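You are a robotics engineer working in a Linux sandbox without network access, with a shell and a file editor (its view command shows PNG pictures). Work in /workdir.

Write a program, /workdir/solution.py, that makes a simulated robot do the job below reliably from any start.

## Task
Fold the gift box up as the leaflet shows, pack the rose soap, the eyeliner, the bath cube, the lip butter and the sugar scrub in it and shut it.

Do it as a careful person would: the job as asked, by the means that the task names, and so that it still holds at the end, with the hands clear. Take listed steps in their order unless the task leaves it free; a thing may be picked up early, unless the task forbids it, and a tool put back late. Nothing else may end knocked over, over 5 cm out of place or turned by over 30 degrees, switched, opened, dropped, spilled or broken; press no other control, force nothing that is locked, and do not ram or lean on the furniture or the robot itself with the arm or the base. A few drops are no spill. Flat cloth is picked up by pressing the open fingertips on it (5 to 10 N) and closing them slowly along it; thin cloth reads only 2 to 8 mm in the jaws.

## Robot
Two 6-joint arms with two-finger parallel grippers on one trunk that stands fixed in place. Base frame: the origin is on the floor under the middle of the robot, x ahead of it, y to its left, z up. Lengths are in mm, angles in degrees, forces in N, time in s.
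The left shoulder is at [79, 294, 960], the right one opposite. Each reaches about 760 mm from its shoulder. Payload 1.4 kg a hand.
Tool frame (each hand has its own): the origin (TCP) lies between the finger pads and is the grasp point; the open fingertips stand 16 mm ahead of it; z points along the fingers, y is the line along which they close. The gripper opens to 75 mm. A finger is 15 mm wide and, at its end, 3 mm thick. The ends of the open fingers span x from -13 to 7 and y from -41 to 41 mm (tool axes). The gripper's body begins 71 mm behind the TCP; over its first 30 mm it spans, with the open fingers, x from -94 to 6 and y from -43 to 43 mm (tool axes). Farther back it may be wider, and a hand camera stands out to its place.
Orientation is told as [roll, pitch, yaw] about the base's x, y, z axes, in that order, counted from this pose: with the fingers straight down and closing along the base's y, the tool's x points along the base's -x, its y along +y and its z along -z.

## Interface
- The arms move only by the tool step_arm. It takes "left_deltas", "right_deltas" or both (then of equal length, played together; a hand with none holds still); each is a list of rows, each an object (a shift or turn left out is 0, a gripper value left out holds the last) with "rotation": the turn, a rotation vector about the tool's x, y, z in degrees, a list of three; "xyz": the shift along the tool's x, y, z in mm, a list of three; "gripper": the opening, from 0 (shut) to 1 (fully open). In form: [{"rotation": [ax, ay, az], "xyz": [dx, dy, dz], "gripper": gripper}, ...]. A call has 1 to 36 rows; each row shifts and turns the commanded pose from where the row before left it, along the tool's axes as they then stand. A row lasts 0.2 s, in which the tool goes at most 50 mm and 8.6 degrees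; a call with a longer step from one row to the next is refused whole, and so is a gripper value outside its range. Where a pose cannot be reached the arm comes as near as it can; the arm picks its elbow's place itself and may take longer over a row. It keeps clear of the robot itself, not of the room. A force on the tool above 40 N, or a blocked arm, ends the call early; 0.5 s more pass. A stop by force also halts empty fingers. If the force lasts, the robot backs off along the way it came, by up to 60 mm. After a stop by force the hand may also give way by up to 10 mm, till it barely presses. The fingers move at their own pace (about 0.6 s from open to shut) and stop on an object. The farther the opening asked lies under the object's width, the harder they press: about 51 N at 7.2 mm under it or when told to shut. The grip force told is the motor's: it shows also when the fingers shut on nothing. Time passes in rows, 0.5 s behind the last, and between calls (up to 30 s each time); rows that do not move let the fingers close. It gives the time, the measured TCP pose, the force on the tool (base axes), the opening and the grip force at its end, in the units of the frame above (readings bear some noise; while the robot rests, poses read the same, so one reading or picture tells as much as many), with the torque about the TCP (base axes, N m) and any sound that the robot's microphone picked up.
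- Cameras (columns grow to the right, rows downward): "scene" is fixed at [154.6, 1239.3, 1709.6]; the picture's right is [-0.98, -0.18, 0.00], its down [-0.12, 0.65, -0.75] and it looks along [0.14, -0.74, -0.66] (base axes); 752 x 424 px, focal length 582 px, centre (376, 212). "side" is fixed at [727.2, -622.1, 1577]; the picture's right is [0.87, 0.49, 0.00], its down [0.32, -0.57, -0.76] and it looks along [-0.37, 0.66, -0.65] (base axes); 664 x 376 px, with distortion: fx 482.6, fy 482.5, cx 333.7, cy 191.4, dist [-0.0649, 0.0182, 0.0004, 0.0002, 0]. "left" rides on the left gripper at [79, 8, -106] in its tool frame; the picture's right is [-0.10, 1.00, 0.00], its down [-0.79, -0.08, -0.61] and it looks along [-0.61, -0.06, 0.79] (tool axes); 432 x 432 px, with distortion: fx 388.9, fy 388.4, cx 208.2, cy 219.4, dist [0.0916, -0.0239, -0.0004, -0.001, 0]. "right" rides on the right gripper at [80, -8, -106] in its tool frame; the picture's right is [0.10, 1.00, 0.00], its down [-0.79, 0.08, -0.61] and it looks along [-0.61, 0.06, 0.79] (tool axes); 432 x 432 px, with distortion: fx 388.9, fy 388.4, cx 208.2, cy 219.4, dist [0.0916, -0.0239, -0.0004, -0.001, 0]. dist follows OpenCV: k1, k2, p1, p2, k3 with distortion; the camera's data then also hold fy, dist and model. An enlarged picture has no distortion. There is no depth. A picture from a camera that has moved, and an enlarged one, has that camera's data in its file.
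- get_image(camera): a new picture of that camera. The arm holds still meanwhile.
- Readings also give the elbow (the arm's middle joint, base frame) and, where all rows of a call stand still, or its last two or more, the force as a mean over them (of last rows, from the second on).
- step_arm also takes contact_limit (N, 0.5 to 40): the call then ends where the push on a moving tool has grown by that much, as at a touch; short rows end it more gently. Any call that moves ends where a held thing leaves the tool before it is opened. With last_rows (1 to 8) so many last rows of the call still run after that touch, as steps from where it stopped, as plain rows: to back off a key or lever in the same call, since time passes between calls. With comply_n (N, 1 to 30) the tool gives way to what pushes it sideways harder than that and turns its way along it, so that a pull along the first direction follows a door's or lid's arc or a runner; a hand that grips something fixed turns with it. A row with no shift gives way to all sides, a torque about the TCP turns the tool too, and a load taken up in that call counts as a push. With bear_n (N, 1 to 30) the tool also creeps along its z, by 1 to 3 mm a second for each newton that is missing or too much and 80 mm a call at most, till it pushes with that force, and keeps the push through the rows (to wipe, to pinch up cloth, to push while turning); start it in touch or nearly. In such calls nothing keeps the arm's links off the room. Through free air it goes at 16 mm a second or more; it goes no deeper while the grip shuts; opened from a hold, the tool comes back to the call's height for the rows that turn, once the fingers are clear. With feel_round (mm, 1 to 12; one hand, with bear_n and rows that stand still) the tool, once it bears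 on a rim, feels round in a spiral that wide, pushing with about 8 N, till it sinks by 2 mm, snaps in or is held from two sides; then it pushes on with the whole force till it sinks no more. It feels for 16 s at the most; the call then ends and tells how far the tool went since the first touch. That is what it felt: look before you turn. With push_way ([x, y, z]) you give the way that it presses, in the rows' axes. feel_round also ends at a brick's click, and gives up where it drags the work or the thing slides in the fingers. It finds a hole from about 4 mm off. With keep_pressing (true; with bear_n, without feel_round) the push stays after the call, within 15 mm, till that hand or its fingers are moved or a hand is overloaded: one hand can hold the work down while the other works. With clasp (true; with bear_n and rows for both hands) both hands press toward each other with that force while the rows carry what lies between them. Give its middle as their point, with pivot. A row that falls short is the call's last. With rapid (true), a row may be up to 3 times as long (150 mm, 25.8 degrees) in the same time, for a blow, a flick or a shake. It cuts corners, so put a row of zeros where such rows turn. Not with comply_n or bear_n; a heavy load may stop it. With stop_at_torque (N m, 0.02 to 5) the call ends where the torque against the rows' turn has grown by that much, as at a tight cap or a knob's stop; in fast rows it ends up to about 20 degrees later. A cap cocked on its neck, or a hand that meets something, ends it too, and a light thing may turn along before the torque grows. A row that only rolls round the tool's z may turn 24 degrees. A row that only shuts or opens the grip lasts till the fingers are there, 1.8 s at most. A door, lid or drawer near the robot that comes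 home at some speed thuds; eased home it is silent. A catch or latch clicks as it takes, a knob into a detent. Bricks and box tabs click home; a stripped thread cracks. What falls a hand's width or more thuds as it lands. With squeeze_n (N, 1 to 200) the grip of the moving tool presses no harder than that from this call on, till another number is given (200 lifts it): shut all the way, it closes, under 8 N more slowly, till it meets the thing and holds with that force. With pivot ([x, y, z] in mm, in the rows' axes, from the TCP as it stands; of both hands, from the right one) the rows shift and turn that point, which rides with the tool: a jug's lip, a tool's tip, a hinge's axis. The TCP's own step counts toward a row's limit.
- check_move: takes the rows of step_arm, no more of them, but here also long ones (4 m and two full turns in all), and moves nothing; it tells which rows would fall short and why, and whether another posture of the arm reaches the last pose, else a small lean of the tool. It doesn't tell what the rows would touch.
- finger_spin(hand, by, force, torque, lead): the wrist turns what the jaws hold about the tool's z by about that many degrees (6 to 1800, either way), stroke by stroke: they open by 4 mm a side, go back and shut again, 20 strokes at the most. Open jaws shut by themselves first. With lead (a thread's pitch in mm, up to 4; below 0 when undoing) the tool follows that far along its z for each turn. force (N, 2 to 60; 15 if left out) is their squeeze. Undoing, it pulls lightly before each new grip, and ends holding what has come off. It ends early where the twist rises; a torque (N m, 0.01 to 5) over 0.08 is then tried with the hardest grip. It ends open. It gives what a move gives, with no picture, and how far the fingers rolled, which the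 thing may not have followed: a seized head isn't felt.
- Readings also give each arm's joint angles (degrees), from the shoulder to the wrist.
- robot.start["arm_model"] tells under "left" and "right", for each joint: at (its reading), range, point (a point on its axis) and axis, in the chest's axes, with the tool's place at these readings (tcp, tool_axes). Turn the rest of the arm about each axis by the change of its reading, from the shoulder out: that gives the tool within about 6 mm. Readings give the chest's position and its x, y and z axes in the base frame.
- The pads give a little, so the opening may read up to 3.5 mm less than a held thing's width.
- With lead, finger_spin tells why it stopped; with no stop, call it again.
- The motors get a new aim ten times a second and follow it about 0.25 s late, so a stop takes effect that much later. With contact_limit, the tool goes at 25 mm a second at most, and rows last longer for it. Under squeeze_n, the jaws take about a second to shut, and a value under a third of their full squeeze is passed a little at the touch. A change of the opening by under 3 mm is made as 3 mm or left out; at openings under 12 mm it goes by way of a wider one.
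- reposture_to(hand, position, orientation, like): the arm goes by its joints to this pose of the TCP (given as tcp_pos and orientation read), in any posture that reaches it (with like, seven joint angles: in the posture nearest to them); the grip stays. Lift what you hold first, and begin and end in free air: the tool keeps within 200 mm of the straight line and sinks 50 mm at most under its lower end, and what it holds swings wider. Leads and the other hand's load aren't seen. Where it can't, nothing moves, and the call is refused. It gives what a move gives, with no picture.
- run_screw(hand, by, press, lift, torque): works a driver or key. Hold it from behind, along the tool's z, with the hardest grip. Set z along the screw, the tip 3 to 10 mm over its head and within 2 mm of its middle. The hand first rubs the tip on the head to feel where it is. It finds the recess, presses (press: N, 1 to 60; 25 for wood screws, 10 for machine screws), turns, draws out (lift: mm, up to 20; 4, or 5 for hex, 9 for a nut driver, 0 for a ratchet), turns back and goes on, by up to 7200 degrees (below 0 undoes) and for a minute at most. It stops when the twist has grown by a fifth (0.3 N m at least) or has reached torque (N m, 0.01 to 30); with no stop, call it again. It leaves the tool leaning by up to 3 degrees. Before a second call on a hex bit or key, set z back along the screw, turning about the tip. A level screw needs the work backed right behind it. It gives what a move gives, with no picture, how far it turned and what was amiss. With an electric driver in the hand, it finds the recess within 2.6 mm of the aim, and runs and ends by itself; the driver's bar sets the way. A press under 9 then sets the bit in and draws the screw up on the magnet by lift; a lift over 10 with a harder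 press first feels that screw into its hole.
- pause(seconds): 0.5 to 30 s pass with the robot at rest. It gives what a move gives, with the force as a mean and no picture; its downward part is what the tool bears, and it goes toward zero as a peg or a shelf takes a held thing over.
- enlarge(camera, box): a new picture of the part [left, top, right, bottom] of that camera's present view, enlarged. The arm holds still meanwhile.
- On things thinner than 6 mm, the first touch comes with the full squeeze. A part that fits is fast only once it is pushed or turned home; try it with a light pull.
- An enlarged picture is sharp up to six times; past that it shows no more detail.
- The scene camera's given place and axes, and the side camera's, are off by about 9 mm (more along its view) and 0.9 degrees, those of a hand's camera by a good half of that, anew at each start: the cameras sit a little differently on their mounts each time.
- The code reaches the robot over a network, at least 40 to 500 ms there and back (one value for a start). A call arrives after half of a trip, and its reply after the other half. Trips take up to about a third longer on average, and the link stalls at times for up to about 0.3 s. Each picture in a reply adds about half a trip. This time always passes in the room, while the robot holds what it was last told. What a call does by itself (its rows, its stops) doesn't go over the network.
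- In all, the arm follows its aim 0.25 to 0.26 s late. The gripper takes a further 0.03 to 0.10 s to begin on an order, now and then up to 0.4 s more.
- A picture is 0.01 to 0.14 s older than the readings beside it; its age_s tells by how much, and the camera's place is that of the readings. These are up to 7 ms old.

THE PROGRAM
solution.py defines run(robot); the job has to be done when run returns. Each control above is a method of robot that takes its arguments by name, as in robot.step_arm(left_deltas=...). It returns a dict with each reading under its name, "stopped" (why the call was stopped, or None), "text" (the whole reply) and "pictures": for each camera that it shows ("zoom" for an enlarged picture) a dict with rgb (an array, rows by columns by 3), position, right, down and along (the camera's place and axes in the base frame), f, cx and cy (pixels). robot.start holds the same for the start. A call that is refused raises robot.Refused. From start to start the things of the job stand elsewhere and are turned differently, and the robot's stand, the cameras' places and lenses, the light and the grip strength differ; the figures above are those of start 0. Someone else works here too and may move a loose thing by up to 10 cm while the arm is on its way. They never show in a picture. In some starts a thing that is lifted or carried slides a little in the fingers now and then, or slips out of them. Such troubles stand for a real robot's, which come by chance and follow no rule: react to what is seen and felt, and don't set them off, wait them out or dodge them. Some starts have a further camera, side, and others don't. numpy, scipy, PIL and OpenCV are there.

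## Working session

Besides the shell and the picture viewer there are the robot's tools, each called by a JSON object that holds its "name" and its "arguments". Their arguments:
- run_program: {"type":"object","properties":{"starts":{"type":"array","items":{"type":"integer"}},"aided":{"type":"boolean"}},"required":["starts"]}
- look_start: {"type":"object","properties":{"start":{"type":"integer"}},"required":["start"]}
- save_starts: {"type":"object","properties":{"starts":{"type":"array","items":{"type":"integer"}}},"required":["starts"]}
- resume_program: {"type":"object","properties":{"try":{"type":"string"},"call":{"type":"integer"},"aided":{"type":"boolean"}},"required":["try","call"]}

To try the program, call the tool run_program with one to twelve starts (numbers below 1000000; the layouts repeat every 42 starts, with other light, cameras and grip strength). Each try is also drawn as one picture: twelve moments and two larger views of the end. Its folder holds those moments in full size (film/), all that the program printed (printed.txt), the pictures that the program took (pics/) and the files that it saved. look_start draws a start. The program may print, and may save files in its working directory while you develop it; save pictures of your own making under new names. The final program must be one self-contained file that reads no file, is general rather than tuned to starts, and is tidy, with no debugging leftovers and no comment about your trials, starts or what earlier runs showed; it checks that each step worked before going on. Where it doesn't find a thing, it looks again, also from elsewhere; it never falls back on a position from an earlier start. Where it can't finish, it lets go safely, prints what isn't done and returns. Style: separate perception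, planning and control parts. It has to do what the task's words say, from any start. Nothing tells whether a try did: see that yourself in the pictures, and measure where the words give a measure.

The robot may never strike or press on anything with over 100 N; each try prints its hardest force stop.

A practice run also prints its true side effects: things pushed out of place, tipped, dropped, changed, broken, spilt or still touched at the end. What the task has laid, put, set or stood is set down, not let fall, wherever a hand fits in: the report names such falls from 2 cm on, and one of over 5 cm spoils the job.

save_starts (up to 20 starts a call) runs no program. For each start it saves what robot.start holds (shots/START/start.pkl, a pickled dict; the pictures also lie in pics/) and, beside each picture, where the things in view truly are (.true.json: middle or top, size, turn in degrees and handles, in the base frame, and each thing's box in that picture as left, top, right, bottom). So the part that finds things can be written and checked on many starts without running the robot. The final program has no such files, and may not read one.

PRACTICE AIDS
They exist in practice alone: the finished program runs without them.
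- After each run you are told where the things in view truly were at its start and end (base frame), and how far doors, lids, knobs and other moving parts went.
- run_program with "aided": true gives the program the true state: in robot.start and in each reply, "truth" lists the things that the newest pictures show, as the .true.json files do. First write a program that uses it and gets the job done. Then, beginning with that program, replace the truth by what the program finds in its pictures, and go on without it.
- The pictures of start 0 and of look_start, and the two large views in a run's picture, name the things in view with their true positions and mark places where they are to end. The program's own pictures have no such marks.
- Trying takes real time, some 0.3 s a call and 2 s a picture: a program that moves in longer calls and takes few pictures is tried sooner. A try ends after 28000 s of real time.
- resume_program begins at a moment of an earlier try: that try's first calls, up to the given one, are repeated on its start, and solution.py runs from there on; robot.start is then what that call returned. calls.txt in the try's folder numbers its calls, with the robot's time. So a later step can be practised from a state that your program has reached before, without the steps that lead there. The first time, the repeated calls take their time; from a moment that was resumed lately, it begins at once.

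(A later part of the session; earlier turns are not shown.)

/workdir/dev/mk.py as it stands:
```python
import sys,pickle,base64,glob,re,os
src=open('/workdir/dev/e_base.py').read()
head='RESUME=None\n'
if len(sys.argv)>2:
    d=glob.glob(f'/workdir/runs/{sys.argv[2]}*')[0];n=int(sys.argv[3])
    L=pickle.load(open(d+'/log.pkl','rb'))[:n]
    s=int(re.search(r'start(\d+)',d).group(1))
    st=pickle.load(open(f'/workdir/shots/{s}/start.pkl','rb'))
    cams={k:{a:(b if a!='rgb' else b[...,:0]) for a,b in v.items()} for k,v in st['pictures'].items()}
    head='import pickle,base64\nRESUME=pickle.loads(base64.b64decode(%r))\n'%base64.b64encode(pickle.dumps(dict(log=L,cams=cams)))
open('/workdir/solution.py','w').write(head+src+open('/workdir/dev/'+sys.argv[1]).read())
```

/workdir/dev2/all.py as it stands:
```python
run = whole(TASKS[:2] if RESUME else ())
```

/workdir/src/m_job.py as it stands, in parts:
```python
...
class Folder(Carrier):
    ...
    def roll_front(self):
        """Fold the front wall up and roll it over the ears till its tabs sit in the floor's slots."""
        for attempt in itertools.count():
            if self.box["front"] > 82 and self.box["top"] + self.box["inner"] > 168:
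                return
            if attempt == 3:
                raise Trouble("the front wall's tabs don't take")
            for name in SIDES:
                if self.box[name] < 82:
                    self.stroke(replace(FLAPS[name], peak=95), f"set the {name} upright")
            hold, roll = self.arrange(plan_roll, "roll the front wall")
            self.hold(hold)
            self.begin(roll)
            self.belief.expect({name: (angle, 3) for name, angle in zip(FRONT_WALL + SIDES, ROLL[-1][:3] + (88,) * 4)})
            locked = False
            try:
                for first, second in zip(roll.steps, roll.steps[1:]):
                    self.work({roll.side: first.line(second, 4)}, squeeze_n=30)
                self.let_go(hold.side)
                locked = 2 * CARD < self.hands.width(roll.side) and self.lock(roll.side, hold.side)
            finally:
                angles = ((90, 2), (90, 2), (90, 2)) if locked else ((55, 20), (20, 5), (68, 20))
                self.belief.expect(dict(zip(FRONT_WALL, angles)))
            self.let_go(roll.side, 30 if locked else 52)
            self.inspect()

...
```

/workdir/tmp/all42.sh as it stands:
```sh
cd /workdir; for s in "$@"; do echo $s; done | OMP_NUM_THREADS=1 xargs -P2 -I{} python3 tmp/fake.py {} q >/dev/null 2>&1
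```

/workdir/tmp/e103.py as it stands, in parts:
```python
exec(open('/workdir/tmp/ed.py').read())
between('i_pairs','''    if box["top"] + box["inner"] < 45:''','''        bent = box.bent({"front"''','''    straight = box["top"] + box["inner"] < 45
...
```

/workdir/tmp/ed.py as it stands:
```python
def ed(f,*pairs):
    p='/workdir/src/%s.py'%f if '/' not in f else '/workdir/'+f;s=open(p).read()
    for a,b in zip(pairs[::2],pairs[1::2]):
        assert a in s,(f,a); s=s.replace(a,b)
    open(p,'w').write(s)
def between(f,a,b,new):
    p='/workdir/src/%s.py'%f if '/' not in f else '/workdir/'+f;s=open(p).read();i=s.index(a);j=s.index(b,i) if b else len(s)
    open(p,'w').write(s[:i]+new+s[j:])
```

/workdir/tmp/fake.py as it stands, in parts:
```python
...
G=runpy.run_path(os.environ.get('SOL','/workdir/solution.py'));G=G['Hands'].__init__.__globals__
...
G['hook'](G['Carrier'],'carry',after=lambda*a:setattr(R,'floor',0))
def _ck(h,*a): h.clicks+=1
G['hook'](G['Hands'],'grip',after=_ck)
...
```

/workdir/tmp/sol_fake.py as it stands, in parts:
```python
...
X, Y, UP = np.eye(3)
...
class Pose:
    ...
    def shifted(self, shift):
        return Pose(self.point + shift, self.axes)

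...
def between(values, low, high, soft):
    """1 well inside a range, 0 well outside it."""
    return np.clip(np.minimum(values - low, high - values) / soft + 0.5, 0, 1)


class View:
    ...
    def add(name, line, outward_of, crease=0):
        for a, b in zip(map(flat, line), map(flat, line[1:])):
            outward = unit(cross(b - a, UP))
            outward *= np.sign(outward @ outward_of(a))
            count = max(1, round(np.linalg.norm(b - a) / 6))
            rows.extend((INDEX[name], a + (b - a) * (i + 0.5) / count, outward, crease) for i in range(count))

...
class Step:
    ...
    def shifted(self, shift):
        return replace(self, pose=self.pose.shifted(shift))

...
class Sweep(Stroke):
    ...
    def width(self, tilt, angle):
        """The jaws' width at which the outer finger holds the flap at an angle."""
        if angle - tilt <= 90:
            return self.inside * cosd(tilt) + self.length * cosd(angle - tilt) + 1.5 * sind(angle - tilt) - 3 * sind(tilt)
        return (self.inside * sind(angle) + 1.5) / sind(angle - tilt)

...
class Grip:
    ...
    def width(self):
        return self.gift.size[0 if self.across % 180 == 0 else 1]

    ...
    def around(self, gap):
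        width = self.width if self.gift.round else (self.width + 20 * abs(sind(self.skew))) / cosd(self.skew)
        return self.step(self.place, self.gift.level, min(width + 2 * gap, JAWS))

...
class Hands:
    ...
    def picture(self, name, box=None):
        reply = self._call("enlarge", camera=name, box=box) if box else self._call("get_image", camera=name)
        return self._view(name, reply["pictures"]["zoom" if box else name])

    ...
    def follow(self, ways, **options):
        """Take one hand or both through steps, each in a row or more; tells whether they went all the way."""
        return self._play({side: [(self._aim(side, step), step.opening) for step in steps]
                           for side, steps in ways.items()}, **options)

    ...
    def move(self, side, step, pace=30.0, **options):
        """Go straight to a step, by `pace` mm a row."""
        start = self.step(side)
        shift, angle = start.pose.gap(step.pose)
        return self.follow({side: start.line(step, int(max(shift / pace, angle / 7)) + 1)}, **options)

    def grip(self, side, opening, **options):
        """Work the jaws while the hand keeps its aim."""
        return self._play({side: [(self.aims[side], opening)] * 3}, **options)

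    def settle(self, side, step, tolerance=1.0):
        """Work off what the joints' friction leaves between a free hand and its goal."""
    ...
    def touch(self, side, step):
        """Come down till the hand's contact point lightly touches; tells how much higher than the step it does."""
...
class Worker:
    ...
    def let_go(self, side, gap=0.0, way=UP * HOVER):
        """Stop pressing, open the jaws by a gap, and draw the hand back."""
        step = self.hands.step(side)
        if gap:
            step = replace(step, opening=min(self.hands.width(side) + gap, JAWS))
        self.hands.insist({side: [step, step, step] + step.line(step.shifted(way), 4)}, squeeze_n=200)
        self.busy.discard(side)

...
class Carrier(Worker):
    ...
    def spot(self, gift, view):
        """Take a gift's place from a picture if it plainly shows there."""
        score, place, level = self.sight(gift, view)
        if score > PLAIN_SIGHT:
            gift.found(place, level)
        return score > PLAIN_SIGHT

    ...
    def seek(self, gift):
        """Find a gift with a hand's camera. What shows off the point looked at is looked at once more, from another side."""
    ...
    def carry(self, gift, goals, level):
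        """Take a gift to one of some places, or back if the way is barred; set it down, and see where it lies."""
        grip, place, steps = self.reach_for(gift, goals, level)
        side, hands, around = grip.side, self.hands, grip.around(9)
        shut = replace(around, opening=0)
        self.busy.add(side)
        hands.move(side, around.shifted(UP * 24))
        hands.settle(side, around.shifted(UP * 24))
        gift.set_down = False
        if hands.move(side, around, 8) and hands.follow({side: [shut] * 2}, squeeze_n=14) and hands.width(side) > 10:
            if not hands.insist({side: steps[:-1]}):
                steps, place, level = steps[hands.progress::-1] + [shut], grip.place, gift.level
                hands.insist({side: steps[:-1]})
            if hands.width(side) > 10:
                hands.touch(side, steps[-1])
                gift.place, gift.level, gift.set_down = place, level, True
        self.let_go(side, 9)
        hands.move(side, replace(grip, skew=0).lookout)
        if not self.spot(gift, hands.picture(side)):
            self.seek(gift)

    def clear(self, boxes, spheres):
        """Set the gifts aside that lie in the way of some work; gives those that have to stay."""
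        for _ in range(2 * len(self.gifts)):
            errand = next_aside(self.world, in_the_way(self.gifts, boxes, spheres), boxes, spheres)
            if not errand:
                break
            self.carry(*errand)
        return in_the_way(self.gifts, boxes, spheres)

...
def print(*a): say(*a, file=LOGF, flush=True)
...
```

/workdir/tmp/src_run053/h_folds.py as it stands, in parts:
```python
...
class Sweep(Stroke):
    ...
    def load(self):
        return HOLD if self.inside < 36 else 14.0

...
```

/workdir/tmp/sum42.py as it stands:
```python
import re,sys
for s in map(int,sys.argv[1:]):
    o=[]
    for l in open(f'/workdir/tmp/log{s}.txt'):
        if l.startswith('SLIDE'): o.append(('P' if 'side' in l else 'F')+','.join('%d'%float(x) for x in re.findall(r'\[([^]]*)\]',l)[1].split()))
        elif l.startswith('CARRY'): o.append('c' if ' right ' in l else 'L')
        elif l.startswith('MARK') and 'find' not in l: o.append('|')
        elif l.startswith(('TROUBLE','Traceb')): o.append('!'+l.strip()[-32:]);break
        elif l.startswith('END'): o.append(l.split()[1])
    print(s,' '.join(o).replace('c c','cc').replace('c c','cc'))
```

```bash
cd /workdir; sed -i 's/((55, 20), (20, 5), (68, 20))/((55, 20), (27, 5), (68, 20))/' src/m_job.py; for d in runs/050_* runs/053_*; do echo "$d $(grep -c CARRY $d/log.txt) $(awk '/^CARRY/{f=1} /  mark/{f=0} f&&/STOP|SOUND/{print}' $d/log.txt | cut -c1-100)"; done; cat src/j_lid.py
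```

```text
runs/050_start42 10   STOP 655 stopped in row 9 (left hand): the held thing left the tool; the commanded pose is now the
runs/050_start43 4 
runs/050_start44 6 
runs/050_start53 9 
runs/050_start54 11   STOP 283 stopped in row 7 (left hand): the held thing left the tool; the commanded pose is now the
runs/050_start55 7 
runs/050_start56 7 
runs/050_start65 2 
runs/050_start68 3 
runs/050_start75 1 
runs/050_start77 8 
runs/050_start79 2 
runs/053_start45 6 
runs/053_start46 5 
runs/053_start47 6 
runs/053_start48 0 
runs/053_start49 6 
runs/053_start50 8 
runs/053_start51 6 
runs/053_start52 7 
runs/053_start57 8 
runs/053_start58 7 
runs/053_start59 5 
runs/053_start61 5 


# ======================================================================================
# Planning: the lid
# ======================================================================================

LID_LENGTH, TUCK_LENGTH = 162.9, 44.9
LID_CREASE, RIDGE = np.array([86.5, 54.5]), np.array([-78.0, 56.0])  # v and height; the ridge is the front wall's inner edge
HOOKED = 14.0
TUCKED, SHUT = 169.0, 182.0


def swung(box, angle):
    """The box with the lid swung up from the table: first the back wall rises, then the lid bends. At 180 it is level."""
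    back = min(angle - box["lid"], 90)
    return box.bent({"back": back, "lid": angle - back})


def swing(box):
    return box["back"] + box["lid"]


def lid_lifts(box, side, peak=62):
    """Ways to take the lid by its tuck, lift it off the table with the back wall, and let it down till it rests."""
    angles = np.r_[np.linspace(box["back"], peak, 14), np.linspace(peak, rest_angle(peak), 6)[1:]]
    boxes = [box.bent({"back": angle, "tuck": min(box["tuck"], max(110 - angle, box["tuck"] - 20))}) for angle in angles]
    moves = []
    for u, lean, flip in itertools.product((0, -35, 35), (0, 15, -15, 30, -30), (1, -1)):
        steps = [Step(Pose(b.on("tuck", u, 302.4 + 20) + b.rotations[INDEX["lid"], :, 1] * b["back"] / 30,
                           hand_axes(box.axes[:, 1], swing(b) + b["tuck"] - 90, lean, flip)), 0) for b in boxes]
        opened = replace(steps[0], opening=24)
        moves.append(Move(side, Step(opened.pose.backed(50), 24), [opened, steps[0]] + steps, ("tuck",),
                          0.1 * abs(u) + 0.4 * abs(lean), boxes[:1] * 2 + boxes, 16))
    return moves


def lid_push(box, axes, u, reach, moment=CREASE):
    """The step at which the shut fingers bear on the outside of the lid, `reach` from its crease."""
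    toward = box.rotations[INDEX["lid"], :, 2]
    lead = max(finger_lead(axes, toward, LID_LENGTH - reach), 0)
    return fingertip_at(box.on("lid", u, 139.5 + reach, -CARD / 2 - lead), axes, toward, moment / reach)


def behind_lid(box, step):
    """The step from which fingers come under the lid, clear of its end."""
    v = ((box.corners() - step.pose.point) @ box.axes[:, 1]).max()
    return step.pressing(NO_FORCE).shifted((max(v, 0) + 25) * box.axes[:, 1] + 15 * UP)


def back_pushes(box, side):
    """Ways to push the back wall upright.

    A push on the lid may bend the lid's crease instead. So the fingers only lift the lid out of their way,
    run down it, and push on the wall itself.
    """
    moves = []
    for slant, u, lean, flip in itertools.product((60, 53, 46), (0, 30, -30), (0, 15, -15), (1, -1)):
        axes, steep = hand_axes(box.axes[:, 1], -slant, lean, flip), max(126 - slant + box["lid"] / 4, swing(box))
        keys = np.r_[np.linspace((max(swing(box) - 8, 7), 130), (steep, 130), 12), np.linspace((steep, 130), (steep, 50), 6)[1:]]
        boxes = [swung(box, angle) for angle, _ in keys]
        steps = [lid_push(b, axes, u, reach, CREASE / 2) for b, (_, reach) in zip(boxes, keys)]
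        steps += steps[-1].line(Step(Pose(box.at(u, 137, 22), axes), 0), 5)
        walls = [box.bent({"back": angle}) for angle in np.linspace(36, 90, 8)]
        steps += [fingertip_at(b.on("back", u, 86.5 + 36, -CARD / 2), axes, b.rotations[INDEX["back"], :, 2], b["back"] / 18) for b in walls]
        boxes += boxes[-1:] * 5 + walls
        hover, peak = behind_lid(box, steps[0]), len(steps)
        steps += steps[-1].pressing(NO_FORCE).line(Step(Pose(box.at(u, 220, 45), axes), 0), 10)
        boxes[len(keys):] = walls[-1:] * (len(steps) - len(keys))
        moves.append(Move(side, hover, steps, ("back", "lid", "tuck"), 0.8 * (60 - slant) + 0.1 * abs(u) + 0.3 * abs(lean), boxes, peak))
    return moves


def astride(box, u, slant, lean, flip, slack=1.5):
    """The step at which the jaws stand astride the front wall, with the inner finger hooked over its ridge."""
    opening = (10 + HOOKED * sind(slant) + slack) / cosd(slant)
    pad = [0, flip * (opening - slack) / 2, -HOOKED]
    return Step(Pose.placing(pad, box.at(u, *RIDGE), hand_axes(box.axes[:, 1], slant, lean, flip)), opening)


def on_finger(box, slant, depth):
    """The box with the tuck's end on the back of the hooked finger, or just before it, at a depth behind the finger's end."""
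    along, across = depth - HOOKED, np.interp(depth, (0, 32, 80), (2.5, 7.5, 22))
    ahead = LID_CREASE[0] - RIDGE[0] + along * sind(slant) - across * cosd(slant)
    up = RIDGE[1] - LID_CREASE[1] + along * cosd(slant) + across * sind(slant)
    cosine = (ahead**2 + up**2 - LID_LENGTH**2 - TUCK_LENGTH**2) / (2 * LID_LENGTH * TUCK_LENGTH)
    tuck = max(np.degrees(np.arccos(min(cosine, 1))), box["tuck"])
    slope = bearing((ahead, up)) + bearing((LID_LENGTH + TUCK_LENGTH * cosd(tuck), TUCK_LENGTH * sind(tuck)))
    return box.bent({"back": 90, "lid": 90 - slope, "tuck": tuck})


def shutting(box):
    """Rows of the box's state, the slant of the hooked finger and how far it is drawn out, and the lid's resistance.

    The lid comes over till the tuck's end is at the hooked finger. That finger rights itself, which bends the tuck,
    and then guides it into the box like a shoehorn.
    """
    first = np.interp(box["tuck"], (30, 60), (55, 41))
    bending = [(on_finger(box, slant, depth), slant, 0, 2) for slant, depth in np.linspace((first, 66), (16, 54), 9)]
    rows = [(swung(box, angle), first, 0, 1) for angle in np.linspace(swing(box) - 8, swing(bending[0][0]), 25)] + bending
    bent = bending[-1][0].bent({"lid": 0, "tuck": 100})
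    rows += [(swung(bent, angle), 16, 0, 3.5) for angle in np.linspace(swing(bending[-1][0]), TUCKED, 11)[1:]]
    rows += [(swung(bent, TUCKED + drawn / 12), 16 + drawn / 3, drawn, 3.5) for drawn in (0, 5, 10, 16, 24, 36, 50)]
    return rows + [(swung(bent, angle), *rows[-1][1:]) for angle in np.linspace(swing(rows[-1][0]), SHUT, 7)[1:]]


def shoehorns(box, side):
    """Ways to hold the box by its front wall and to guide the tuck in."""
    rows, moves = shutting(box), []
    boxes = [row[0].bent({"tuck": 100}) for row in rows]
    for u, lean, flip in itertools.product((0, -20, 20), (0, 12, -12, 24, -24), (1, -1)):
        steps = [astride(box, u, slant, lean, flip, 1.5 + min(drawn, 10)).shifted(UP * drawn) for _, slant, drawn, _ in rows]
        opened = astride(box, u, rows[0][1], lean, flip, 14)
        moves.append(Move(side, opened.shifted(UP * 55), [opened] + steps[1:], FRONT_WALL + ("tuck", "lid"),
                          0.1 * abs(u) + 0.5 * abs(lean), boxes))
    return moves


def lid_pushes(box, side):
    """Ways to push the lid over from behind and down."""
    rows, moves = shutting(box), []
    for u, yaw, slant in itertools.product((0, 30, -30), range(0, 360, 30), (38, 30, 46)):
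        upright, steps = box.axes @ hand_axes(heading(yaw)), []
        for state, _, _, resistance in rows:
            axes = turn(-box.axes[:, 0] * np.interp(swing(state), (110, 150), (slant, 26))) @ upright
            steps.append(lid_push(state, axes, u, np.interp(swing(state), (65, 95), (130, 100)), resistance * CREASE))
        lead = finger_lead(steps[0].pose.axes, rows[0][0].rotations[INDEX["lid"], :, 2], 33)
        moves.append(Move(side, behind_lid(box, steps[0]), steps, ("lid", "tuck"),
                          0.1 * abs(u) + 0.3 * abs(slant - 38) + 0.5 * max(lead, 0), [row[0] for row in rows]))
    return moves


def plan_shut(world):
    return plan_pair(world, shoehorns(world.box, "right"), lid_pushes(world.box, "left"))


def floor_holds(box):
    """Ways for the right hand to hold the floor down, clear of the rising lid."""
    spots = [("base", u, v, 0.1 * (v + 45) + 0.1 * abs(u)) for u in (0, -40, 40) for v in (-45, -20)]
    return [replace(hold, steps=2 * hold.steps, boxes=[box, swung(box, 92)]) for hold in holds_on(box, "right", spots, 20)]


def plan_back(world):
    return plan_pair(world, floor_holds(world.box), back_pushes(world.box, "left"))


def plan_lift(world):
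    """The lid is lifted off the table where the back wall can then be raised, and the box be packed and shut."""
    box = world.box
    lifted, standing = (replace(world, box=swung(box, angle)) for angle in (20, 42))
    later = packing_cost(standing)
    for planner, state in ((plan_shut, standing), (plan_back, lifted)):
        if later == np.inf or (later := later + planner(state).cost) == np.inf:
            return Plan()
    plan = plan_pair(world, floor_holds(box), lid_lifts(box, "left"))
    return Plan(plan.cost + later, plan.moves)


# ======================================================================================
# Planning: the gifts
# ======================================================================================

BEDS = {"rose soap": (-28, 36), "eyeliner": (0, -48), "bath cube": (34, 36), "lip butter": (-30, -11), "sugar scrub": (29, -10)}
LOW_CARRY, HIGH_CARRY = 30.0, 72.0
# Kinds of holds: their leans, skews and tilts, and whether they take the near end.
PLAIN = (0, 15, -15, 30, -30, 42, -45), (0,), (0,), (False,)
AWKWARD = range(-45, 46, 9), (0, 10, -10, 20, -20, 32, -32), (0, 14, -14), (False,)
REMOTE = (36, 42, 46, -36, -42, -46), *AWKWARD[1:3], (True,)


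@dataclass(frozen=True, eq=False)
class Grip:
    """A hand's hold on a gift: the bearing of the jaws in the gift's axes, and the hand's lean and tilt.

    Jaws that come askew turn the gift as they close. A gift at the end of the arm's reach is taken by its `near_end`.
    """
    side: str
    gift: Gift
    across: float
    lean: float
    skew: float
    tilt: float
    near_end: bool

    @property
    def width(self):
        return self.gift.size[0 if self.across % 180 == 0 else 1]

    @property
    def offset(self):
        return self.near_end * (4 if self.gift.round else (sum(self.gift.size[:2]) - self.width) * 0.4)

    @property
    def place(self):
        return self.gift.place + [0, 0, self.skew]

    def step(self, place, level, opening=0.0):
        """Where the hand is when the gift lies at a place."""
        across = heading(place[2] + self.across)
        height = 4 + 6 * cosd(self.lean) + 7 * abs(sind(self.lean)) + self.width / 2 * abs(sind(self.tilt))
        point = flat(place, level + height) + np.sign(self.lean) * self.offset * cross(UP, across)
        return Step(Pose.placing([0, 0, -6], point, hand_axes(across, self.tilt, self.lean)), opening)

    def around(self, gap):
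        width = self.width if self.gift.round else (self.width + 20 * abs(sind(self.skew))) / cosd(self.skew)
        return self.step(self.place, self.gift.level, min(width + 2 * gap, JAWS))

    @property
    def lookout(self):
        """The step at which the open hand points at the gift from above the box's walls."""
        pose = self.around(0).pose
        return Step(pose.backed(-45 / pose.axes[2, 2]).shifted(UP * 12), JAWS)


def grips(world, gift, kind=PLAIN):
    """The holds of a kind that can be taken on a gift where it lies, each with its cost."""
    found = []
    bearings = range(0, 360, 30) if gift.round else (90, 270, 0, 180) if gift.size[0] < 62 else (90, 270)
    for side, *choice in itertools.product(SIGN, bearings, *kind):
        grip = Grip(side, gift, *choice)
        if abs(grip.skew) > (10 if gift.round else 72 - grip.width):
            continue
        step = grip.around(9)
        room = world.without(gift).alone(side).room(side, [step, step.shifted(UP * 35), grip.lookout], ("base",))
        if room > 0:
            cost = 0.5 * (abs(grip.lean) + grip.width + grip.offset - min(room, 10)) + abs(grip.skew) + 2 * abs(grip.tilt)
            found.append((cost + 0.03 * world.effort(side, world.posture(side, step)), grip))
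    return sorted(found, key=lambda pair: pair[0])


def carry_way(world, grip, place, level):
    """Steps that take a gift low over the table, and over the wall of the box where they must, to a place; or None."""
    gift, box, radius = grip.gift, world.box, grip.gift.radius
    start, goal = np.r_[grip.place, gift.level], np.r_[place, level]
    middle = (start + goal)[:2] / 2
    for via in (middle, box.at(0, -160)[:2], middle - [80, 0], middle - [160, 60]):
        legs = np.linalg.norm([via - start[:2], goal[:2] - via], axis=1)
        count = int(max(legs.sum() / 18, abs(goal[2] - start[2]) / 7)) + 3
        way = np.linspace(start, goal, count)
        for axis in (0, 1):
            way[:, axis] = np.interp(np.linspace(0, legs.sum(), count), (0, legs[0], legs.sum()), (start[axis], via[axis], goal[axis]))
        centres = np.c_[way[:, :2], np.full(count, TABLE_Z + LOW_CARRY + 10)]
        way[:, 3] = TABLE_Z + np.interp(box.distances(centres).min(0) - radius, (30, 75), (HIGH_CARRY, LOW_CARRY))
        centres[:, 2] = way[:, 3] + radius
        if min(beyond_leaflet(centres - UP * radius, world.leaflet).min() - 15, box.distances(centres).min() - 4) < radius:
            continue
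        way = np.r_[np.linspace(start, way[0], 4)[1:-1], way, np.linspace(way[-1], goal, 5)[1:]]
        steps = [grip.step(point[:3], point[3], grip.width) for point in way]
        if world.room(grip.side, steps[::-2], ("base",)) > 0:
            return [replace(step, opening=0) for step in steps]
    return None


def best_carry(world, holds, goals, level):
    """The best of some holds and the way on which it takes its gift to one of some places (x, y, yaw, cost), or None."""
    options = []
    for cost, grip in holds:
        free = world.without(grip.gift).alone(grip.side)
        for *place, extra in goals:
            for turned in wrap(place[2] - grip.place[2]) + np.array([0, -360, 360]):
                if abs(turned) < 200:
                    options.append((cost + extra + 0.03 * abs(turned), grip, free, np.r_[place[:2], grip.place[2] + turned]))
    best, best_cost = None, np.inf
    for cost, grip, free, place in sorted(options, key=lambda option: option[0])[::len(options) // 15000 + 1]:
        if cost - 12 >= best_cost:
            break
        released = grip.step(place, level, grip.width + 8)
        room = free.room(grip.side, [released, released.shifted(UP * HOVER)], ("base",))
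        if room > 0 and cost - 2 * min(room, 6) < best_cost and (steps := carry_way(free, grip, place, level)):
            best, best_cost = (grip, place, steps), cost - 2 * min(room, 6)
    return best


def plan_carry(world, gift, goals, level, kinds=(PLAIN, AWKWARD, REMOTE)):
    """The hold on a gift, the place it goes to and the steps that take it there; or None."""
    return next(filter(None, (best_carry(world, grips(world, gift, kind), goals, level) for kind in kinds)), None)


def beds(box, gift):
    """Places for a gift in the box, with their costs."""
    skews = {turned: 0 if gift.round else abs(wrap(turned, gift.period)) for turned in range(0, 360, 15)}
    return [(*box.at(*BEDS[gift.name])[:2], box.place[2] + turned, 0.4 * skew)
            for turned, skew in skews.items() if (gift.size[0] - gift.size[1]) * sind(skew) < 11]


def bedded(box, gift, tolerance):
    return gift.set_down and np.linalg.norm(box.local(gift.middle)[:2] - BEDS[gift.name]) < tolerance


def packing_cost(world):
    """How far the right hand has to lean to reach the farthest bed."""
    gift = next(gift for gift in all_gifts() if BEDS[gift.name] == max(BEDS.values()))
    gift.found(np.array(beds(world.box, gift)[0][:3]) + [6, 6, 0], FLOOR_Z)
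    holds = grips(world, gift, ((24, 33, 42, -24, -33, -42), (0, 30, -30), *PLAIN[2:]))
    return min((0.8 * (abs(grip.lean) - 24) for _, grip in holds if grip.side == "right"), default=np.inf)


# ======================================================================================
# Planning: where to work
# ======================================================================================

HOME = np.array([395.0, 135.0, 0.0])  # where both arms reach the box well
HANDY = np.array([420.0, -150.0])  # where the right arm can take any hold on a gift
SIDES = ("left side", "right side")
EARS = ("left back ear", "right back ear", "right front ear", "left front ear")
WINGS = ("left wing", "right wing")
MOVING_COST = 14.0


def slide(box, place):
    """The box on its way to a place."""
    count = int(max(np.linalg.norm((place - box.place)[:2]) / 14, abs(place[2] - box.place[2]) / 3)) + 2
    return [box.moved(between) for between in np.linspace(box.place, place, count)]


def pulls(boxes, side):
    """Ways to slide the box by a side wall that stands."""
    moves = []
    for name, v, lean, flip in itertools.product(SIDES, (0, 35, -35), (0, 15, -15, 30, -30), (1, -1)):
        if boxes[0][name] > 60:
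            sign = PANELS[name].outward[0]
            steps = [Step(Pose(box.on(name, sign * 104, v), hand_axes(sign * box.axes[:, 0], box[name] - 90, lean, flip)), 0) for box in boxes]
            steps[0] = replace(steps[0], opening=30)
            moves.append(Move(side, steps[0].shifted(UP * 55), steps, (name,), 0.05 * abs(v - 20) + 0.3 * abs(lean), boxes))
    return moves


def drags(boxes, side):
    """Ways to slide the flat blank with the open fingertips; it follows best if they bear on its middle."""
    moves, lying = [], tuple(name for name in NAMES if boxes[0].corners([name])[:, 2].max() < FLOOR_Z + 2)
    for u, v, yaw, lean in itertools.product((0, -40, 40, -80), (60, 20, 110), range(0, 360, 30), (0, 15, -15, 30)):
        contact = np.array([7.0 * np.sign(lean), 0, 0])
        poses = [Pose.placing(contact, box.at(u, v, CARD), box.axes @ hand_axes(heading(yaw), 0, lean)) for box in boxes]
        pull = (poses[-1].point - poses[0].point) / max(np.linalg.norm(poses[-1].point - poses[0].point), 15)
        steps = [Step(pose, JAWS, 12 * (0.4 * pull - UP), contact) for pose in poses]
        moves.append(Move(side, Step(poses[0], JAWS).shifted(UP * HOVER), steps, lying, 0.2 * np.hypot(u, v - 60) + 0.4 * abs(lean), boxes))
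    return moves


def plan_slide(world, place):
    boxes = slide(world.box, place)
    return plan_one(world.alone("left"), pulls(boxes, "left") or drags(boxes, "left"))


def beyond_work(points, boxes, spheres=()):
    """Distance of sets of points to some states of the box, as seen from above, and to the spheres of arms at work."""
    listed = points.reshape(-1, 3)
    distances = [box.distances(listed * [1, 1, 0] + UP * (TABLE_Z + height)).min(0) for box in boxes for height in (2, 20)]
    for centres in spheres:
        low = centres[:, 2] - RADII < TABLE_Z + 70
        distances.append((spatial.distance.cdist(listed, centres[low]) - RADII[low]).min(1, initial=np.inf))
    return np.min(distances, 0).reshape(points.shape[:-1]).min(-1)


def in_the_way(gifts, boxes, spheres=()):
    return [gift for gift in gifts if gift.level == TABLE_Z and beyond_work(gift.top(gift.place), boxes, spheres) < 12]


def best_place(world, planner, fixed):
    """The place for the box at which some work is best done, if it is worth moving for, and the plan for that work there.

    Gifts other than the `fixed` ones count as a cost only, since they can be set aside.
    """
    box, bare = world.box, replace(world, gifts=fixed)
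    chosen, best_plan = None, planner(bare)
    best_cost, hoped = best_plan.cost, 28.0
    places = grid(HOME, (100, 180, 20), (20, 45, 10))
    extras = (MOVING_COST + (0 if max(box[name] for name in SIDES) > 60 else 25)
              + np.linalg.norm((places - HOME) * [0.12, 0.06, 0.35], axis=1))
    gap = min(beyond_leaflet(box.carry(EDGE_PANEL, EDGE_POINT), world.leaflet).min() - 2, 15)
    for extra, place in sorted(zip(extras, places), key=lambda pair: pair[0]):
        if extra + 0.8 * min(best_plan.cost, hoped) >= best_cost:
            break
        boxes = [box.moved(between) for between in np.linspace(box.place, place, 6)[1:]]
        overhang = world.table.beyond(boxes[-1].corners(["base"])).max()
        if (overhang > 60 or in_the_way(fixed, boxes)
                or min(beyond_leaflet(b.carry(EDGE_PANEL, EDGE_POINT), world.leaflet).min() for b in boxes) < gap):
            continue
        extra += 6 * len(in_the_way(world.gifts, boxes)) + max(overhang - 30, 0)
        plan, hoped = planner(replace(bare, box=boxes[-1])), hoped + 0.7
        if extra + plan.cost < best_cost:
            nearby = max(planner(replace(bare, box=box.moved(place + shift * X))).cost for shift in (-6, 6))
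            cost = extra + plan.cost + np.clip(nearby - plan.cost, 0, 15)
            if cost < best_cost and plan_slide(bare, place).moves:
                chosen, best_plan, best_cost = place, plan, cost
    return chosen, best_plan


def aside_places(world, gift, boxes, spheres):
    """Free places for a gift, with their costs: best is well clear of all later work, and easy to reach."""
    places = grid((440, -130, gift.place[2]), (240, 300, 0 if gift.round else gift.period / 3), (20, 20, gift.period / 3))
    reach = np.linalg.norm((places - SHOULDER["right"])[:, :2], axis=1)
    known = (world.table.beyond(places) < 12) & (reach < 650)
    places, reach = places[known], reach[known]
    tops = gift.top(places)
    gaps = np.min([other.distance(tops).min(1) for other in world.without(gift).gifts], 0)
    room = np.minimum(beyond_work(tops, boxes[::-3] + boxes[:1], spheres), beyond_leaflet(tops, world.leaflet).min(1) - 10)
    later = beyond_work(tops, [Box.blank(*HOME), Box.blank(*HOME - 60 * Y)])
    shortfalls = np.maximum([70 - later, 45 - gaps, 35 - room, reach - 520, 290 - places[:, 0], world.table.beyond(places) + 10], 0)
    costs = [0.3, 0.4, 0.6, 0.1, 0.3, 0.3] @ shortfalls + 0.03 * np.linalg.norm(places - gift.place, axis=1)
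    free = [(*places[i], costs[i]) for i in np.argsort(costs) if room[i] > 19 and gaps[i] > 15]
    return free[:60] + free[60::len(free) // 100 + 1]


def next_aside(world, gifts, boxes, spheres):
    """One of some gifts that can be set aside, or else a neighbour that hems one in, and the places for it; or None."""
    neighbours = [other for other in world.without(*gifts).gifts for gift in gifts
                  if gift.distance(other.middle) < 110 and len(grips(world.without(other), gift)) > 2 * len(grips(world, gift))]
    for gift in gifts + neighbours:
        places = [place for place in aside_places(world, gift, boxes, spheres) if np.linalg.norm(place[:2] - gift.place[:2]) > 15]
        if plan_carry(world, gift, places, TABLE_Z):
            return gift, places, TABLE_Z
    return None


def halts(world, gift):
    """Places from which a gift can be taken to its bed; failing those, places where it is easier to reach."""
    places = aside_places(world, gift, [world.box], ())
    yield [place for place in places[::2] if plan_carry(
        world.without(gift), replace(gift, place=np.array(place[:3])), beds(world.box, gift), FLOOR_Z, [PLAIN])]
    distances = np.linalg.norm([place[:2] - HANDY for place in [gift.place] + places], axis=1)
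    yield [(*place[:3], distance / 2) for place, distance in zip(places, distances[1:]) if distance < distances[0] - 30]


def next_to_pack(world, gifts):
    """Which of some gifts to carry next, where, and at what level: to its bed, or to where it can be gripped for that."""
    errands = itertools.chain(((gift, beds(world.box, gift), FLOOR_Z) for gift in gifts),
                              ((gift, places, TABLE_Z) for gift in gifts if gift.level == TABLE_Z for places in halts(world, gift)))
    rounds = zip(([PLAIN], [AWKWARD, REMOTE]), itertools.tee(errands))
    return next((errand for kinds, listed in rounds for errand in listed if plan_carry(world, *errand, kinds)), None)
```

```bash
cd /workdir; grep -B6 -A16 "STOP 655" runs/050_start42/log.txt | cut -c1-130; echo; grep -B6 -A16 "STOP 283" runs/050_start54/log.txt | cut -c1-130
```

```text
  insist #646 t1496 r [-33.3 -10.8  78.3] tilt-0.2 F [ 1  0 -1] w46.2/46 g0 | 367,88,10 bac=36 fro=90 inn=91 lbe=85 lfe=90 ls=89 r
  sight #648 right lb 1.16 [348  75   0] err [ 2 -1  0] tilt 0 z743
  mark 648
  sight #651 left ss 1.20 [ 267 -120    0] err [ 4 -2  0] tilt 0 z740
CARRY 651 sugar scrub left 0 0 [ 267 -120    0] [406  86   9]
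  move #653 t1512 l [-141.8 -188.1    1.9] tilt-0.1 F [ 1 -5  0] w59.5/60 g0 | 367,88,10 bac=36 fro=90 inn=91 lbe=85 lfe=90 ls=89 
  STOP 655 stopped in row 9 (left hand): the held thing left the tool; the commanded pose is now the  []
  insist #655 t1519 l [ -82.2 -125.7   76. ] tilt0.0 F [-2  2 -2] w11.5/12 g0 | 367,88,10 bac=36 fro=90 inn=91 lbe=85 lfe=90 ls=89
  insist #657 t1523 l [30.3 -9.  26.2] tilt0.3 F [1 0 1] w0.0/0 g0 | 367,88,10 bac=36 fro=90 inn=91 lfe=90 ls=89 rbe=85 rfe=90 rs=
  insist #658 t1526 l [ 30.2 -10.2  96.4] tilt0.1 F [0 1 0] w9.9/9 g0 | 367,88,10 fro=90 inn=91 lbe=85 lfe=90 ls=89 rbe=85 rfe=90 
  move #659 t1528 l [-140.8 -188.8   60.3] tilt-0.2 F [ 2 -3  1] w75.0/75 g0 | 367,88,10 bac=36 fro=90 inn=91 lbe=85 lfe=90 ls=89 
  sight #660 left ss 0.65 [271 -79   0] err [ 4 -2  0] tilt 0 z740
  sight #661 scene ss 1.00 [272 -82   0] err [ 5 -5  0] tilt 0 z740
  sight #663 left ss 1.00 [270 -79   0] err [ 3 -2  0] tilt 0 z740
  mark 663
  sight #665 left ss 1.20 [269 -80   0] err [ 2 -2  0] tilt 0 z740
CARRY 665 sugar scrub left 0 0 [269 -80   0] [406  86   9]
  move #670 t1546 l [-133.9 -151.5    5. ] tilt-0.3 F [0 0 2] w60.1/60 g0 | 367,88,10 bac=36 fro=90 inn=91 lbe=85 lfe=90 ls=89 rfe
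  insist #672 t1553 l [ 28.8 -10.7  24.9] tilt0.2 F [ 0 -1  1] w41.2/0 g12 | 367,88,10 bac=36 fro=90 inn=91 lfe=90 ls=89 rbe=85 rf
  touch #675 t1556 l [29.5 -9.3  6.8] tilt0.1 F [ 2 -2  8] w41.2/0 g11 | 367,88,10 bac=36 fro=90 inn=91 lfe=90 ls=89 rbe=85 rfe=90
  insist #676 t1559 l [29.9 -8.5 76.6] tilt-0.1 F [ 0  0 -2] w50.2/50 g0 | 367,88,10 fro=90 inn=91 lbe=85 lfe=90 ls=89 rbe=85 rfe=
  sight #678 left ss 1.14 [406  89   0] err [2 0 0] tilt 0 z743
  mark 678

  look #273 left 0.94 [-1.6  2.6 -0.1] 
SEEN n2 395,178,0 inn=16 lbe=80 lfe=92(+2) ls=84 rbe=84 rfe=83 rs=85
  mark 273
  sight #275 left lb 1.20 [331 -73   0] err [1 0 0] tilt 0 z740
CARRY 275 lip butter left 330 0 [331 -73   0] [540  90   0]
  move #281 t562 l [ -65.8 -251.1    5.1] tilt-0.0 F [-3  4  1] w55.8/56 g0 | 397,176,0 inn=15 lbe=80 lfe=90 ls=83 rbe=84 rfe=81 r
  STOP 283 stopped in row 7 (left hand): the held thing left the tool; the commanded pose is now the  []
  insist #283 t567 l [ -23.3 -218.9   76.1] tilt-0.3 F [0 0 0] w16.0/16 g0 | 397,176,0 inn=15 lbe=80 lfe=90 ls=83 rbe=84 rfe=81 rs
  insist #285 t572 l [142.2 -89.9  23.3] tilt0.3 F [ 1 -1 -1] w0.0/0 g17 | 397,176,0 inn=15 lfe=90 ls=83 rbe=84 rfe=81 rs=84
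  insist #286 t574 l [140.6 -93.1  97. ] tilt0.6 F [ 4 -3  0] w10.1/9 g0 | 397,176,0 inn=15 lfe=90 ls=83 rbe=84 rfe=81 rs=84
  move #287 t576 l [ -63.8 -252.    63.3] tilt0.3 F [-2  4  0] w74.9/75 g0 | 397,176,0 inn=15 lbe=80 lfe=90 ls=83 rbe=84 rfe=81 rs
  sight #288 left lb 1.20 [327 -69   0] err [2 0 0] tilt 0 z740
  mark 288
  sight #290 left lb 1.20 [326 -70   0] err [0 0 0] tilt 0 z740
CARRY 290 lip butter left 330 0 [326 -70   0] [540  90   0]
  move #295 t583 l [ -69.2 -249.9    5.2] tilt-0.3 F [-1  2  1] w56.2/56 g0 | 397,176,0 inn=15 lbe=80 lfe=90 ls=83 rbe=84 rfe=81 r
  insist #297 t590 l [142.8 -85.7  18.3] tilt-0.6 F [-6  2  1] w37.1/0 g12 | 397,176,0 inn=15 lfe=90 ls=83 rbe=84 rfe=81 rs=84
  touch #303 t596 l [147.6 -90.2   5.3] tilt0.5 F [-1 -1  4] w37.1/0 g12 | 397,176,0 inn=15 lfe=90 ls=83 rbe=84 rfe=81 rs=84
  insist #305 t599 l [150.2 -89.3  82. ] tilt1.5 F [-4  2  0] w46.0/46 g0 | 397,176,0 inn=15 lfe=90 ls=83 rbe=84 rfe=81 rs=84
  sight #307 left lb 1.20 [542  89   0] err [1 0 0] tilt 0 z740
  mark 307
PLAN 307 4s l at [-51  47   4] z [-0.3 -0.  -1. ] x [-1.  -0.   0.3] c9 | r at [ -43 -208    7] z [ 0.5  0.6 -0.6] x [-0.9  0.4 -0
  move #309 t606 l [-51.7  46.2  14.1] tilt-0.0 F [0 0 1] w0.0/0 g43 | 397,176,0 lbe=80 lfe=90 ls=83 rbe=84 rfe=81 rs=84
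```

```bash
cd /workdir; ls runs/050_start42 runs/050_start54; cat runs/050_start42/printed.txt | head; grep -A3 "^654\|^ *654" runs/050_start42/calls.txt | cut -c1-200; python3 - <<'EOF'
import pickle
for r,cs in (('050_start42',(653,654,655)),('050_start54',(281,282,283))):
    L=pickle.load(open(f'/workdir/runs/{r}/dev.pkl','rb'))['log']
    for l in L:
        if l['call'] in cs: print(l['call'],l['r']['text'][:900].replace('\n',' | '));print()
EOF
```

```text
runs/050_start42:
calls.txt
dev.pkl
film
film.png
log.txt
pics
printed.txt
solution.py

runs/050_start54:
calls.txt
dev.pkl
film
film.png
log.txt
pics
printed.txt
solution.py
654 1515.0 s step_arm
655 1518.7 s step_arm
656 1519.8 s step_arm
657 1523.2 s step_arm
653 time: 1512.5 | left_tcp_pos: [254.4, -118.2, 762.4] | left_orientation: [-2.1, 0.6, -89.3] | left_wrist_force: [1.4, -4.9, -0.4] | left_moment: [0.03, 0.02, 0.01] | left_width: 59.5 | left_grip_force: 0.0 | left_joint angles: [66.5, 66.8, 0.0, 51.2, 63.4, 88.3, -22.7] | left_elbow: [164.1, 58.8, 1064.0] | right_tcp_pos: [173.3, -543.3, 1019.7] | right_orientation: [-0.2, -14.9, -64.9] | right_wrist_force: [-0.3, -1.5, 0.8] | right_moment: [-0.01, 0.03, 0.01] | right_width: 75.0 | right_grip_force: 0.1 | right_joint angles: [-64.9, -4.4, 0.0, 99.0, 70.4, 90.2, 0.0] | right_elbow: [59.9, -300.1, 1223.0] | left joints allow a turn about the tool's z of: [30.0, -140.0] | chest position: [-0.1, -0.0, 960.0] | chest axes: [[1.0, 0.0, 0.0], [0.0, 1.0, 0.0], [0.0, 0.0, 1.0]]

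654 time: 1515.0 | left_tcp_pos: [254.9, -118.6, 761.9] | left_orientation: [-2.1, 0.5, -89.4] | left_wrist_force: [-0.5, 1.2, -0.2] | left_mean force: [-0.62, 0.81, 0.22] | left_moment: [0.0, 0.02, 0.0] | left_width: 41.2 | left_grip_force: 12.8 | left_joint angles: [66.5, 66.9, 0.0, 51.0, 63.4, 88.2, -22.9] | left_elbow: [165.2, 58.9, 1063.0] | right_tcp_pos: [173.3, -543.3, 1019.7] | right_orientation: [-0.2, -14.9, -64.9] | right_wrist_force: [1.3, -0.6, -0.5] | right_mean force: [0.48, -1.29, 0.68] | right_moment: [-0.02, 0.02, -0.01] | right_width: 75.0 | right_grip_force: 0.0 | right_joint angles: [-64.9, -4.4, 0.0, 99.0, 70.4, 90.2, 0.0] | right_elbow: [59.9, -300.1, 1223.0] | left joints allow a turn about the tool's z of: [30.0, -140.0] | chest position: [-0.1, -0.0, 960.0] | chest axes: [[1.0, 0.0, 0.0], [0.0, 1.0, 0.0], [0.0, 0.0, 1.0]]

655 time: 1518.7 | left_tcp_pos: [304.5, -44.7, 833.3] | left_orientation: [-2.3, 0.5, -85.9] | left_wrist_force: [-1.9, 2.3, -1.9] | left_moment: [-0.02, -0.02, 0.0] | left_width: 11.5 | left_grip_force: 0.1 | left_joint angles: [56.9, 49.8, 0.0, 67.0, 64.8, 88.2, -29.1] | left_elbow: [181.0, 114.1, 1130.0] | right_tcp_pos: [172.9, -543.5, 1019.7] | right_orientation: [-0.2, -14.9, -65.0] | right_wrist_force: [0.2, -1.2, 0.4] | right_moment: [0.01, 0.04, 0.0] | right_width: 75.0 | right_grip_force: 0.1 | right_joint angles: [-65.0, -4.4, 0.0, 99.0, 70.4, 90.2, 0.0] | right_elbow: [59.9, -300.1, 1223.0] | left joints allow a turn about the tool's z of: [90.0, -150.0] | chest position: [-0.1, -0.0, 960.0] | chest axes: [[1.0, 0.0, 0.0], [0.0, 1.0, 0.0], [0.0, 0.0, 1.0]] | stopped in row 9 (left hand): the held thing left the tool; the commanded pose is now the measured one

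281 time: 562.1 | left_tcp_pos: [325.4, -79.5, 760.8] | left_orientation: [0.1, -2.5, -119.7] | left_wrist_force: [-2.8, 3.6, 1.4] | left_moment: [0.01, 0.01, -0.04] | left_width: 55.8 | left_grip_force: 0.1 | left_joint angles: [59.0, 58.4, 0.0, 67.6, 52.7, 87.9, -60.7] | left_elbow: [186.1, 90.0, 1098.0] | right_tcp_pos: [172.5, -542.2, 1017.3] | right_orientation: [0.2, -15.0, -64.6] | right_wrist_force: [-0.1, -1.1, 0.3] | right_moment: [-0.02, -0.03, -0.01] | right_width: 74.9 | right_grip_force: 0.0 | right_joint angles: [-65.2, -4.8, 0.0, 99.9, 69.9, 89.7, -0.6] | right_elbow: [59.1, -298.0, 1223.1] | left joints allow a turn about the tool's z of: [50.0, -180.0] | chest position: [-0.2, 0.1, 959.9] | chest axes: [[1.0, 0.0, 0.0], [0.0, 1.0, 0.0], [0.0, 0.0, 1.0]]

282 time: 564.5 | left_tcp_pos: [326.2, -80.1, 760.5] | left_orientation: [0.1, -2.8, -119.6] | left_wrist_force: [-1.1, 1.4, 1.4] | left_mean force: [-0.6, 1.11, 0.1] | left_moment: [-0.03, 0.01, 0.02] | left_width: 37.1 | left_grip_force: 13.1 | left_joint angles: [58.9, 58.4, 0.0, 67.6, 52.5, 87.6, -60.7] | left_elbow: [187.0, 90.2, 1098.0] | right_tcp_pos: [172.5, -542.2, 1017.3] | right_orientation: [0.2, -15.0, -64.6] | right_wrist_force: [0.7, -0.8, 0.3] | right_mean force: [0.44, -1.11, 0.65] | right_moment: [0.0, -0.03, 0.01] | right_width: 74.9 | right_grip_force: 0.0 | right_joint angles: [-65.2, -4.8, 0.0, 99.9, 69.9, 89.7, -0.6] | right_elbow: [59.1, -298.0, 1223.1] | left joints allow a turn about the tool's z of: [50.0, -180.0] | chest position: [-0.2, 0.1, 959.9] | chest axes: [[1.0, 0.0, 0.0], [0.0, 1.0, 0.0], [0.0, 0.0, 1.0]]

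283 time: 567.0 | left_tcp_pos: [368.6, -46.8, 831.6] | left_orientation: [0.2, -2.6, -119.7] | left_wrist_force: [-0.3, 0.3, -0.5] | left_moment: [0.02, 0.0, 0.01] | left_width: 16.0 | left_grip_force: 0.1 | left_joint angles: [52.5, 51.9, 0.0, 63.1, 63.9, 87.7, -67.2] | left_elbow: [199.0, 118.9, 1123.1] | right_tcp_pos: [172.8, -542.1, 1017.2] | right_orientation: [0.2, -15.0, -64.5] | right_wrist_force: [0.7, 0.1, -0.7] | right_moment: [-0.04, 0.01, 0.03] | right_width: 74.9 | right_grip_force: 0.0 | right_joint angles: [-65.1, -4.8, 0.0, 99.9, 69.9, 89.7, -0.6] | right_elbow: [59.1, -298.0, 1223.1] | left joints allow a turn about the tool's z of: [50.0, -190.0] | chest position: [-0.2, 0.1, 959.9] | chest axes: [[1.0, 0.0, 0.0], [0.0, 1.0, 0.0], [0.0, 0.0, 1.0]] | stopped in row 7 (left hand): the held thing left the tool; the commanded pose is now the measured one
```

```bash
cd /workdir; cat > tmp/e104.py <<'EOF'
exec(open('/workdir/tmp/ed.py').read())
between('m_job','''        shut = replace(around, opening=0)
''','''    def clear(self''','''        shut, least = replace(around, opening=0), grip.width - 8
        self.busy.add(side)
        hands.move(side, around.shifted(UP * 24))
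        hands.settle(side, around.shifted(UP * 24))
        gift.set_down = False
        if hands.move(side, around, 8) and hands.follow({side: [shut] * 2}, squeeze_n=14) and hands.width(side) > least:
            if not hands.follow({side: steps[:-1]}) and hands.width(side) > least:
                steps, place, level = steps[hands.progress::-1] + [shut], grip.place, gift.level
                hands.follow({side: steps[:-1]})
            if hands.width(side) > least:
                hands.touch(side, steps[-1])
                gift.place, gift.level, gift.set_down = place, level, True
        self.let_go(side, 9)
        if not (gift.set_down and hands.move(side, replace(grip, skew=0).lookout) and self.spot(gift, hands.picture(side))):
            self.seek(gift)

''')
EOF
python3 tmp/e104.py; python3 dev2/mk.py all.py; (timeout 560 bash tmp/all42.sh 34 38); python3 tmp/sum42.py 34 38; tail -2 tmp/log34.txt tmp/log38.txt; cp solution.py tmp/sol_fake.py; (SOL=/workdir/tmp/sol_fake.py nohup bash tmp/all42.sh 32 40 41 >/dev/null 2>&1 &)
```

```text
34 | c L P455,45,-10 | !the front wall's tabs don't take
38 P455,180,0 | cc P455,0,-20 | P455,135,0 !the front wall's tabs don't taketail: option used in invalid context -- 2
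```

```bash
cd /workdir; pkill -f all42.sh; pkill xargs; pkill -f fake.py; cat > tmp/e105.py <<'EOF'
exec(open('/workdir/tmp/ed.py').read())
ed('tmp/fake.py',"def _ck(h,*a)","G['hook'](G['Folder'],'begin',before=lambda job,m:setattr(R,'floor',8.5 if m.work==G['FRONT_WALL'] else 0))\nG['hook'](G['Folder'],'lock',before=lambda*a:setattr(R,'floor',0))\ndef _ck(h,*a)")
EOF
python3 tmp/e105.py; (timeout 570 bash tmp/all42.sh 34 38); python3 tmp/sum42.py 34 38;  (SOL=/workdir/tmp/sol_fake.py nohup bash tmp/all42.sh 32 40 41 >/dev/null 2>&1 &)
```

```text
34 | c L P455,45,-10 | | P435,135,0 | P455,-45,0 | cccccc | | t886
38 P455,180,0 | cc P455,0,-20 | P455,135,0 | P435,45,0 | | ccccc | | t849
```

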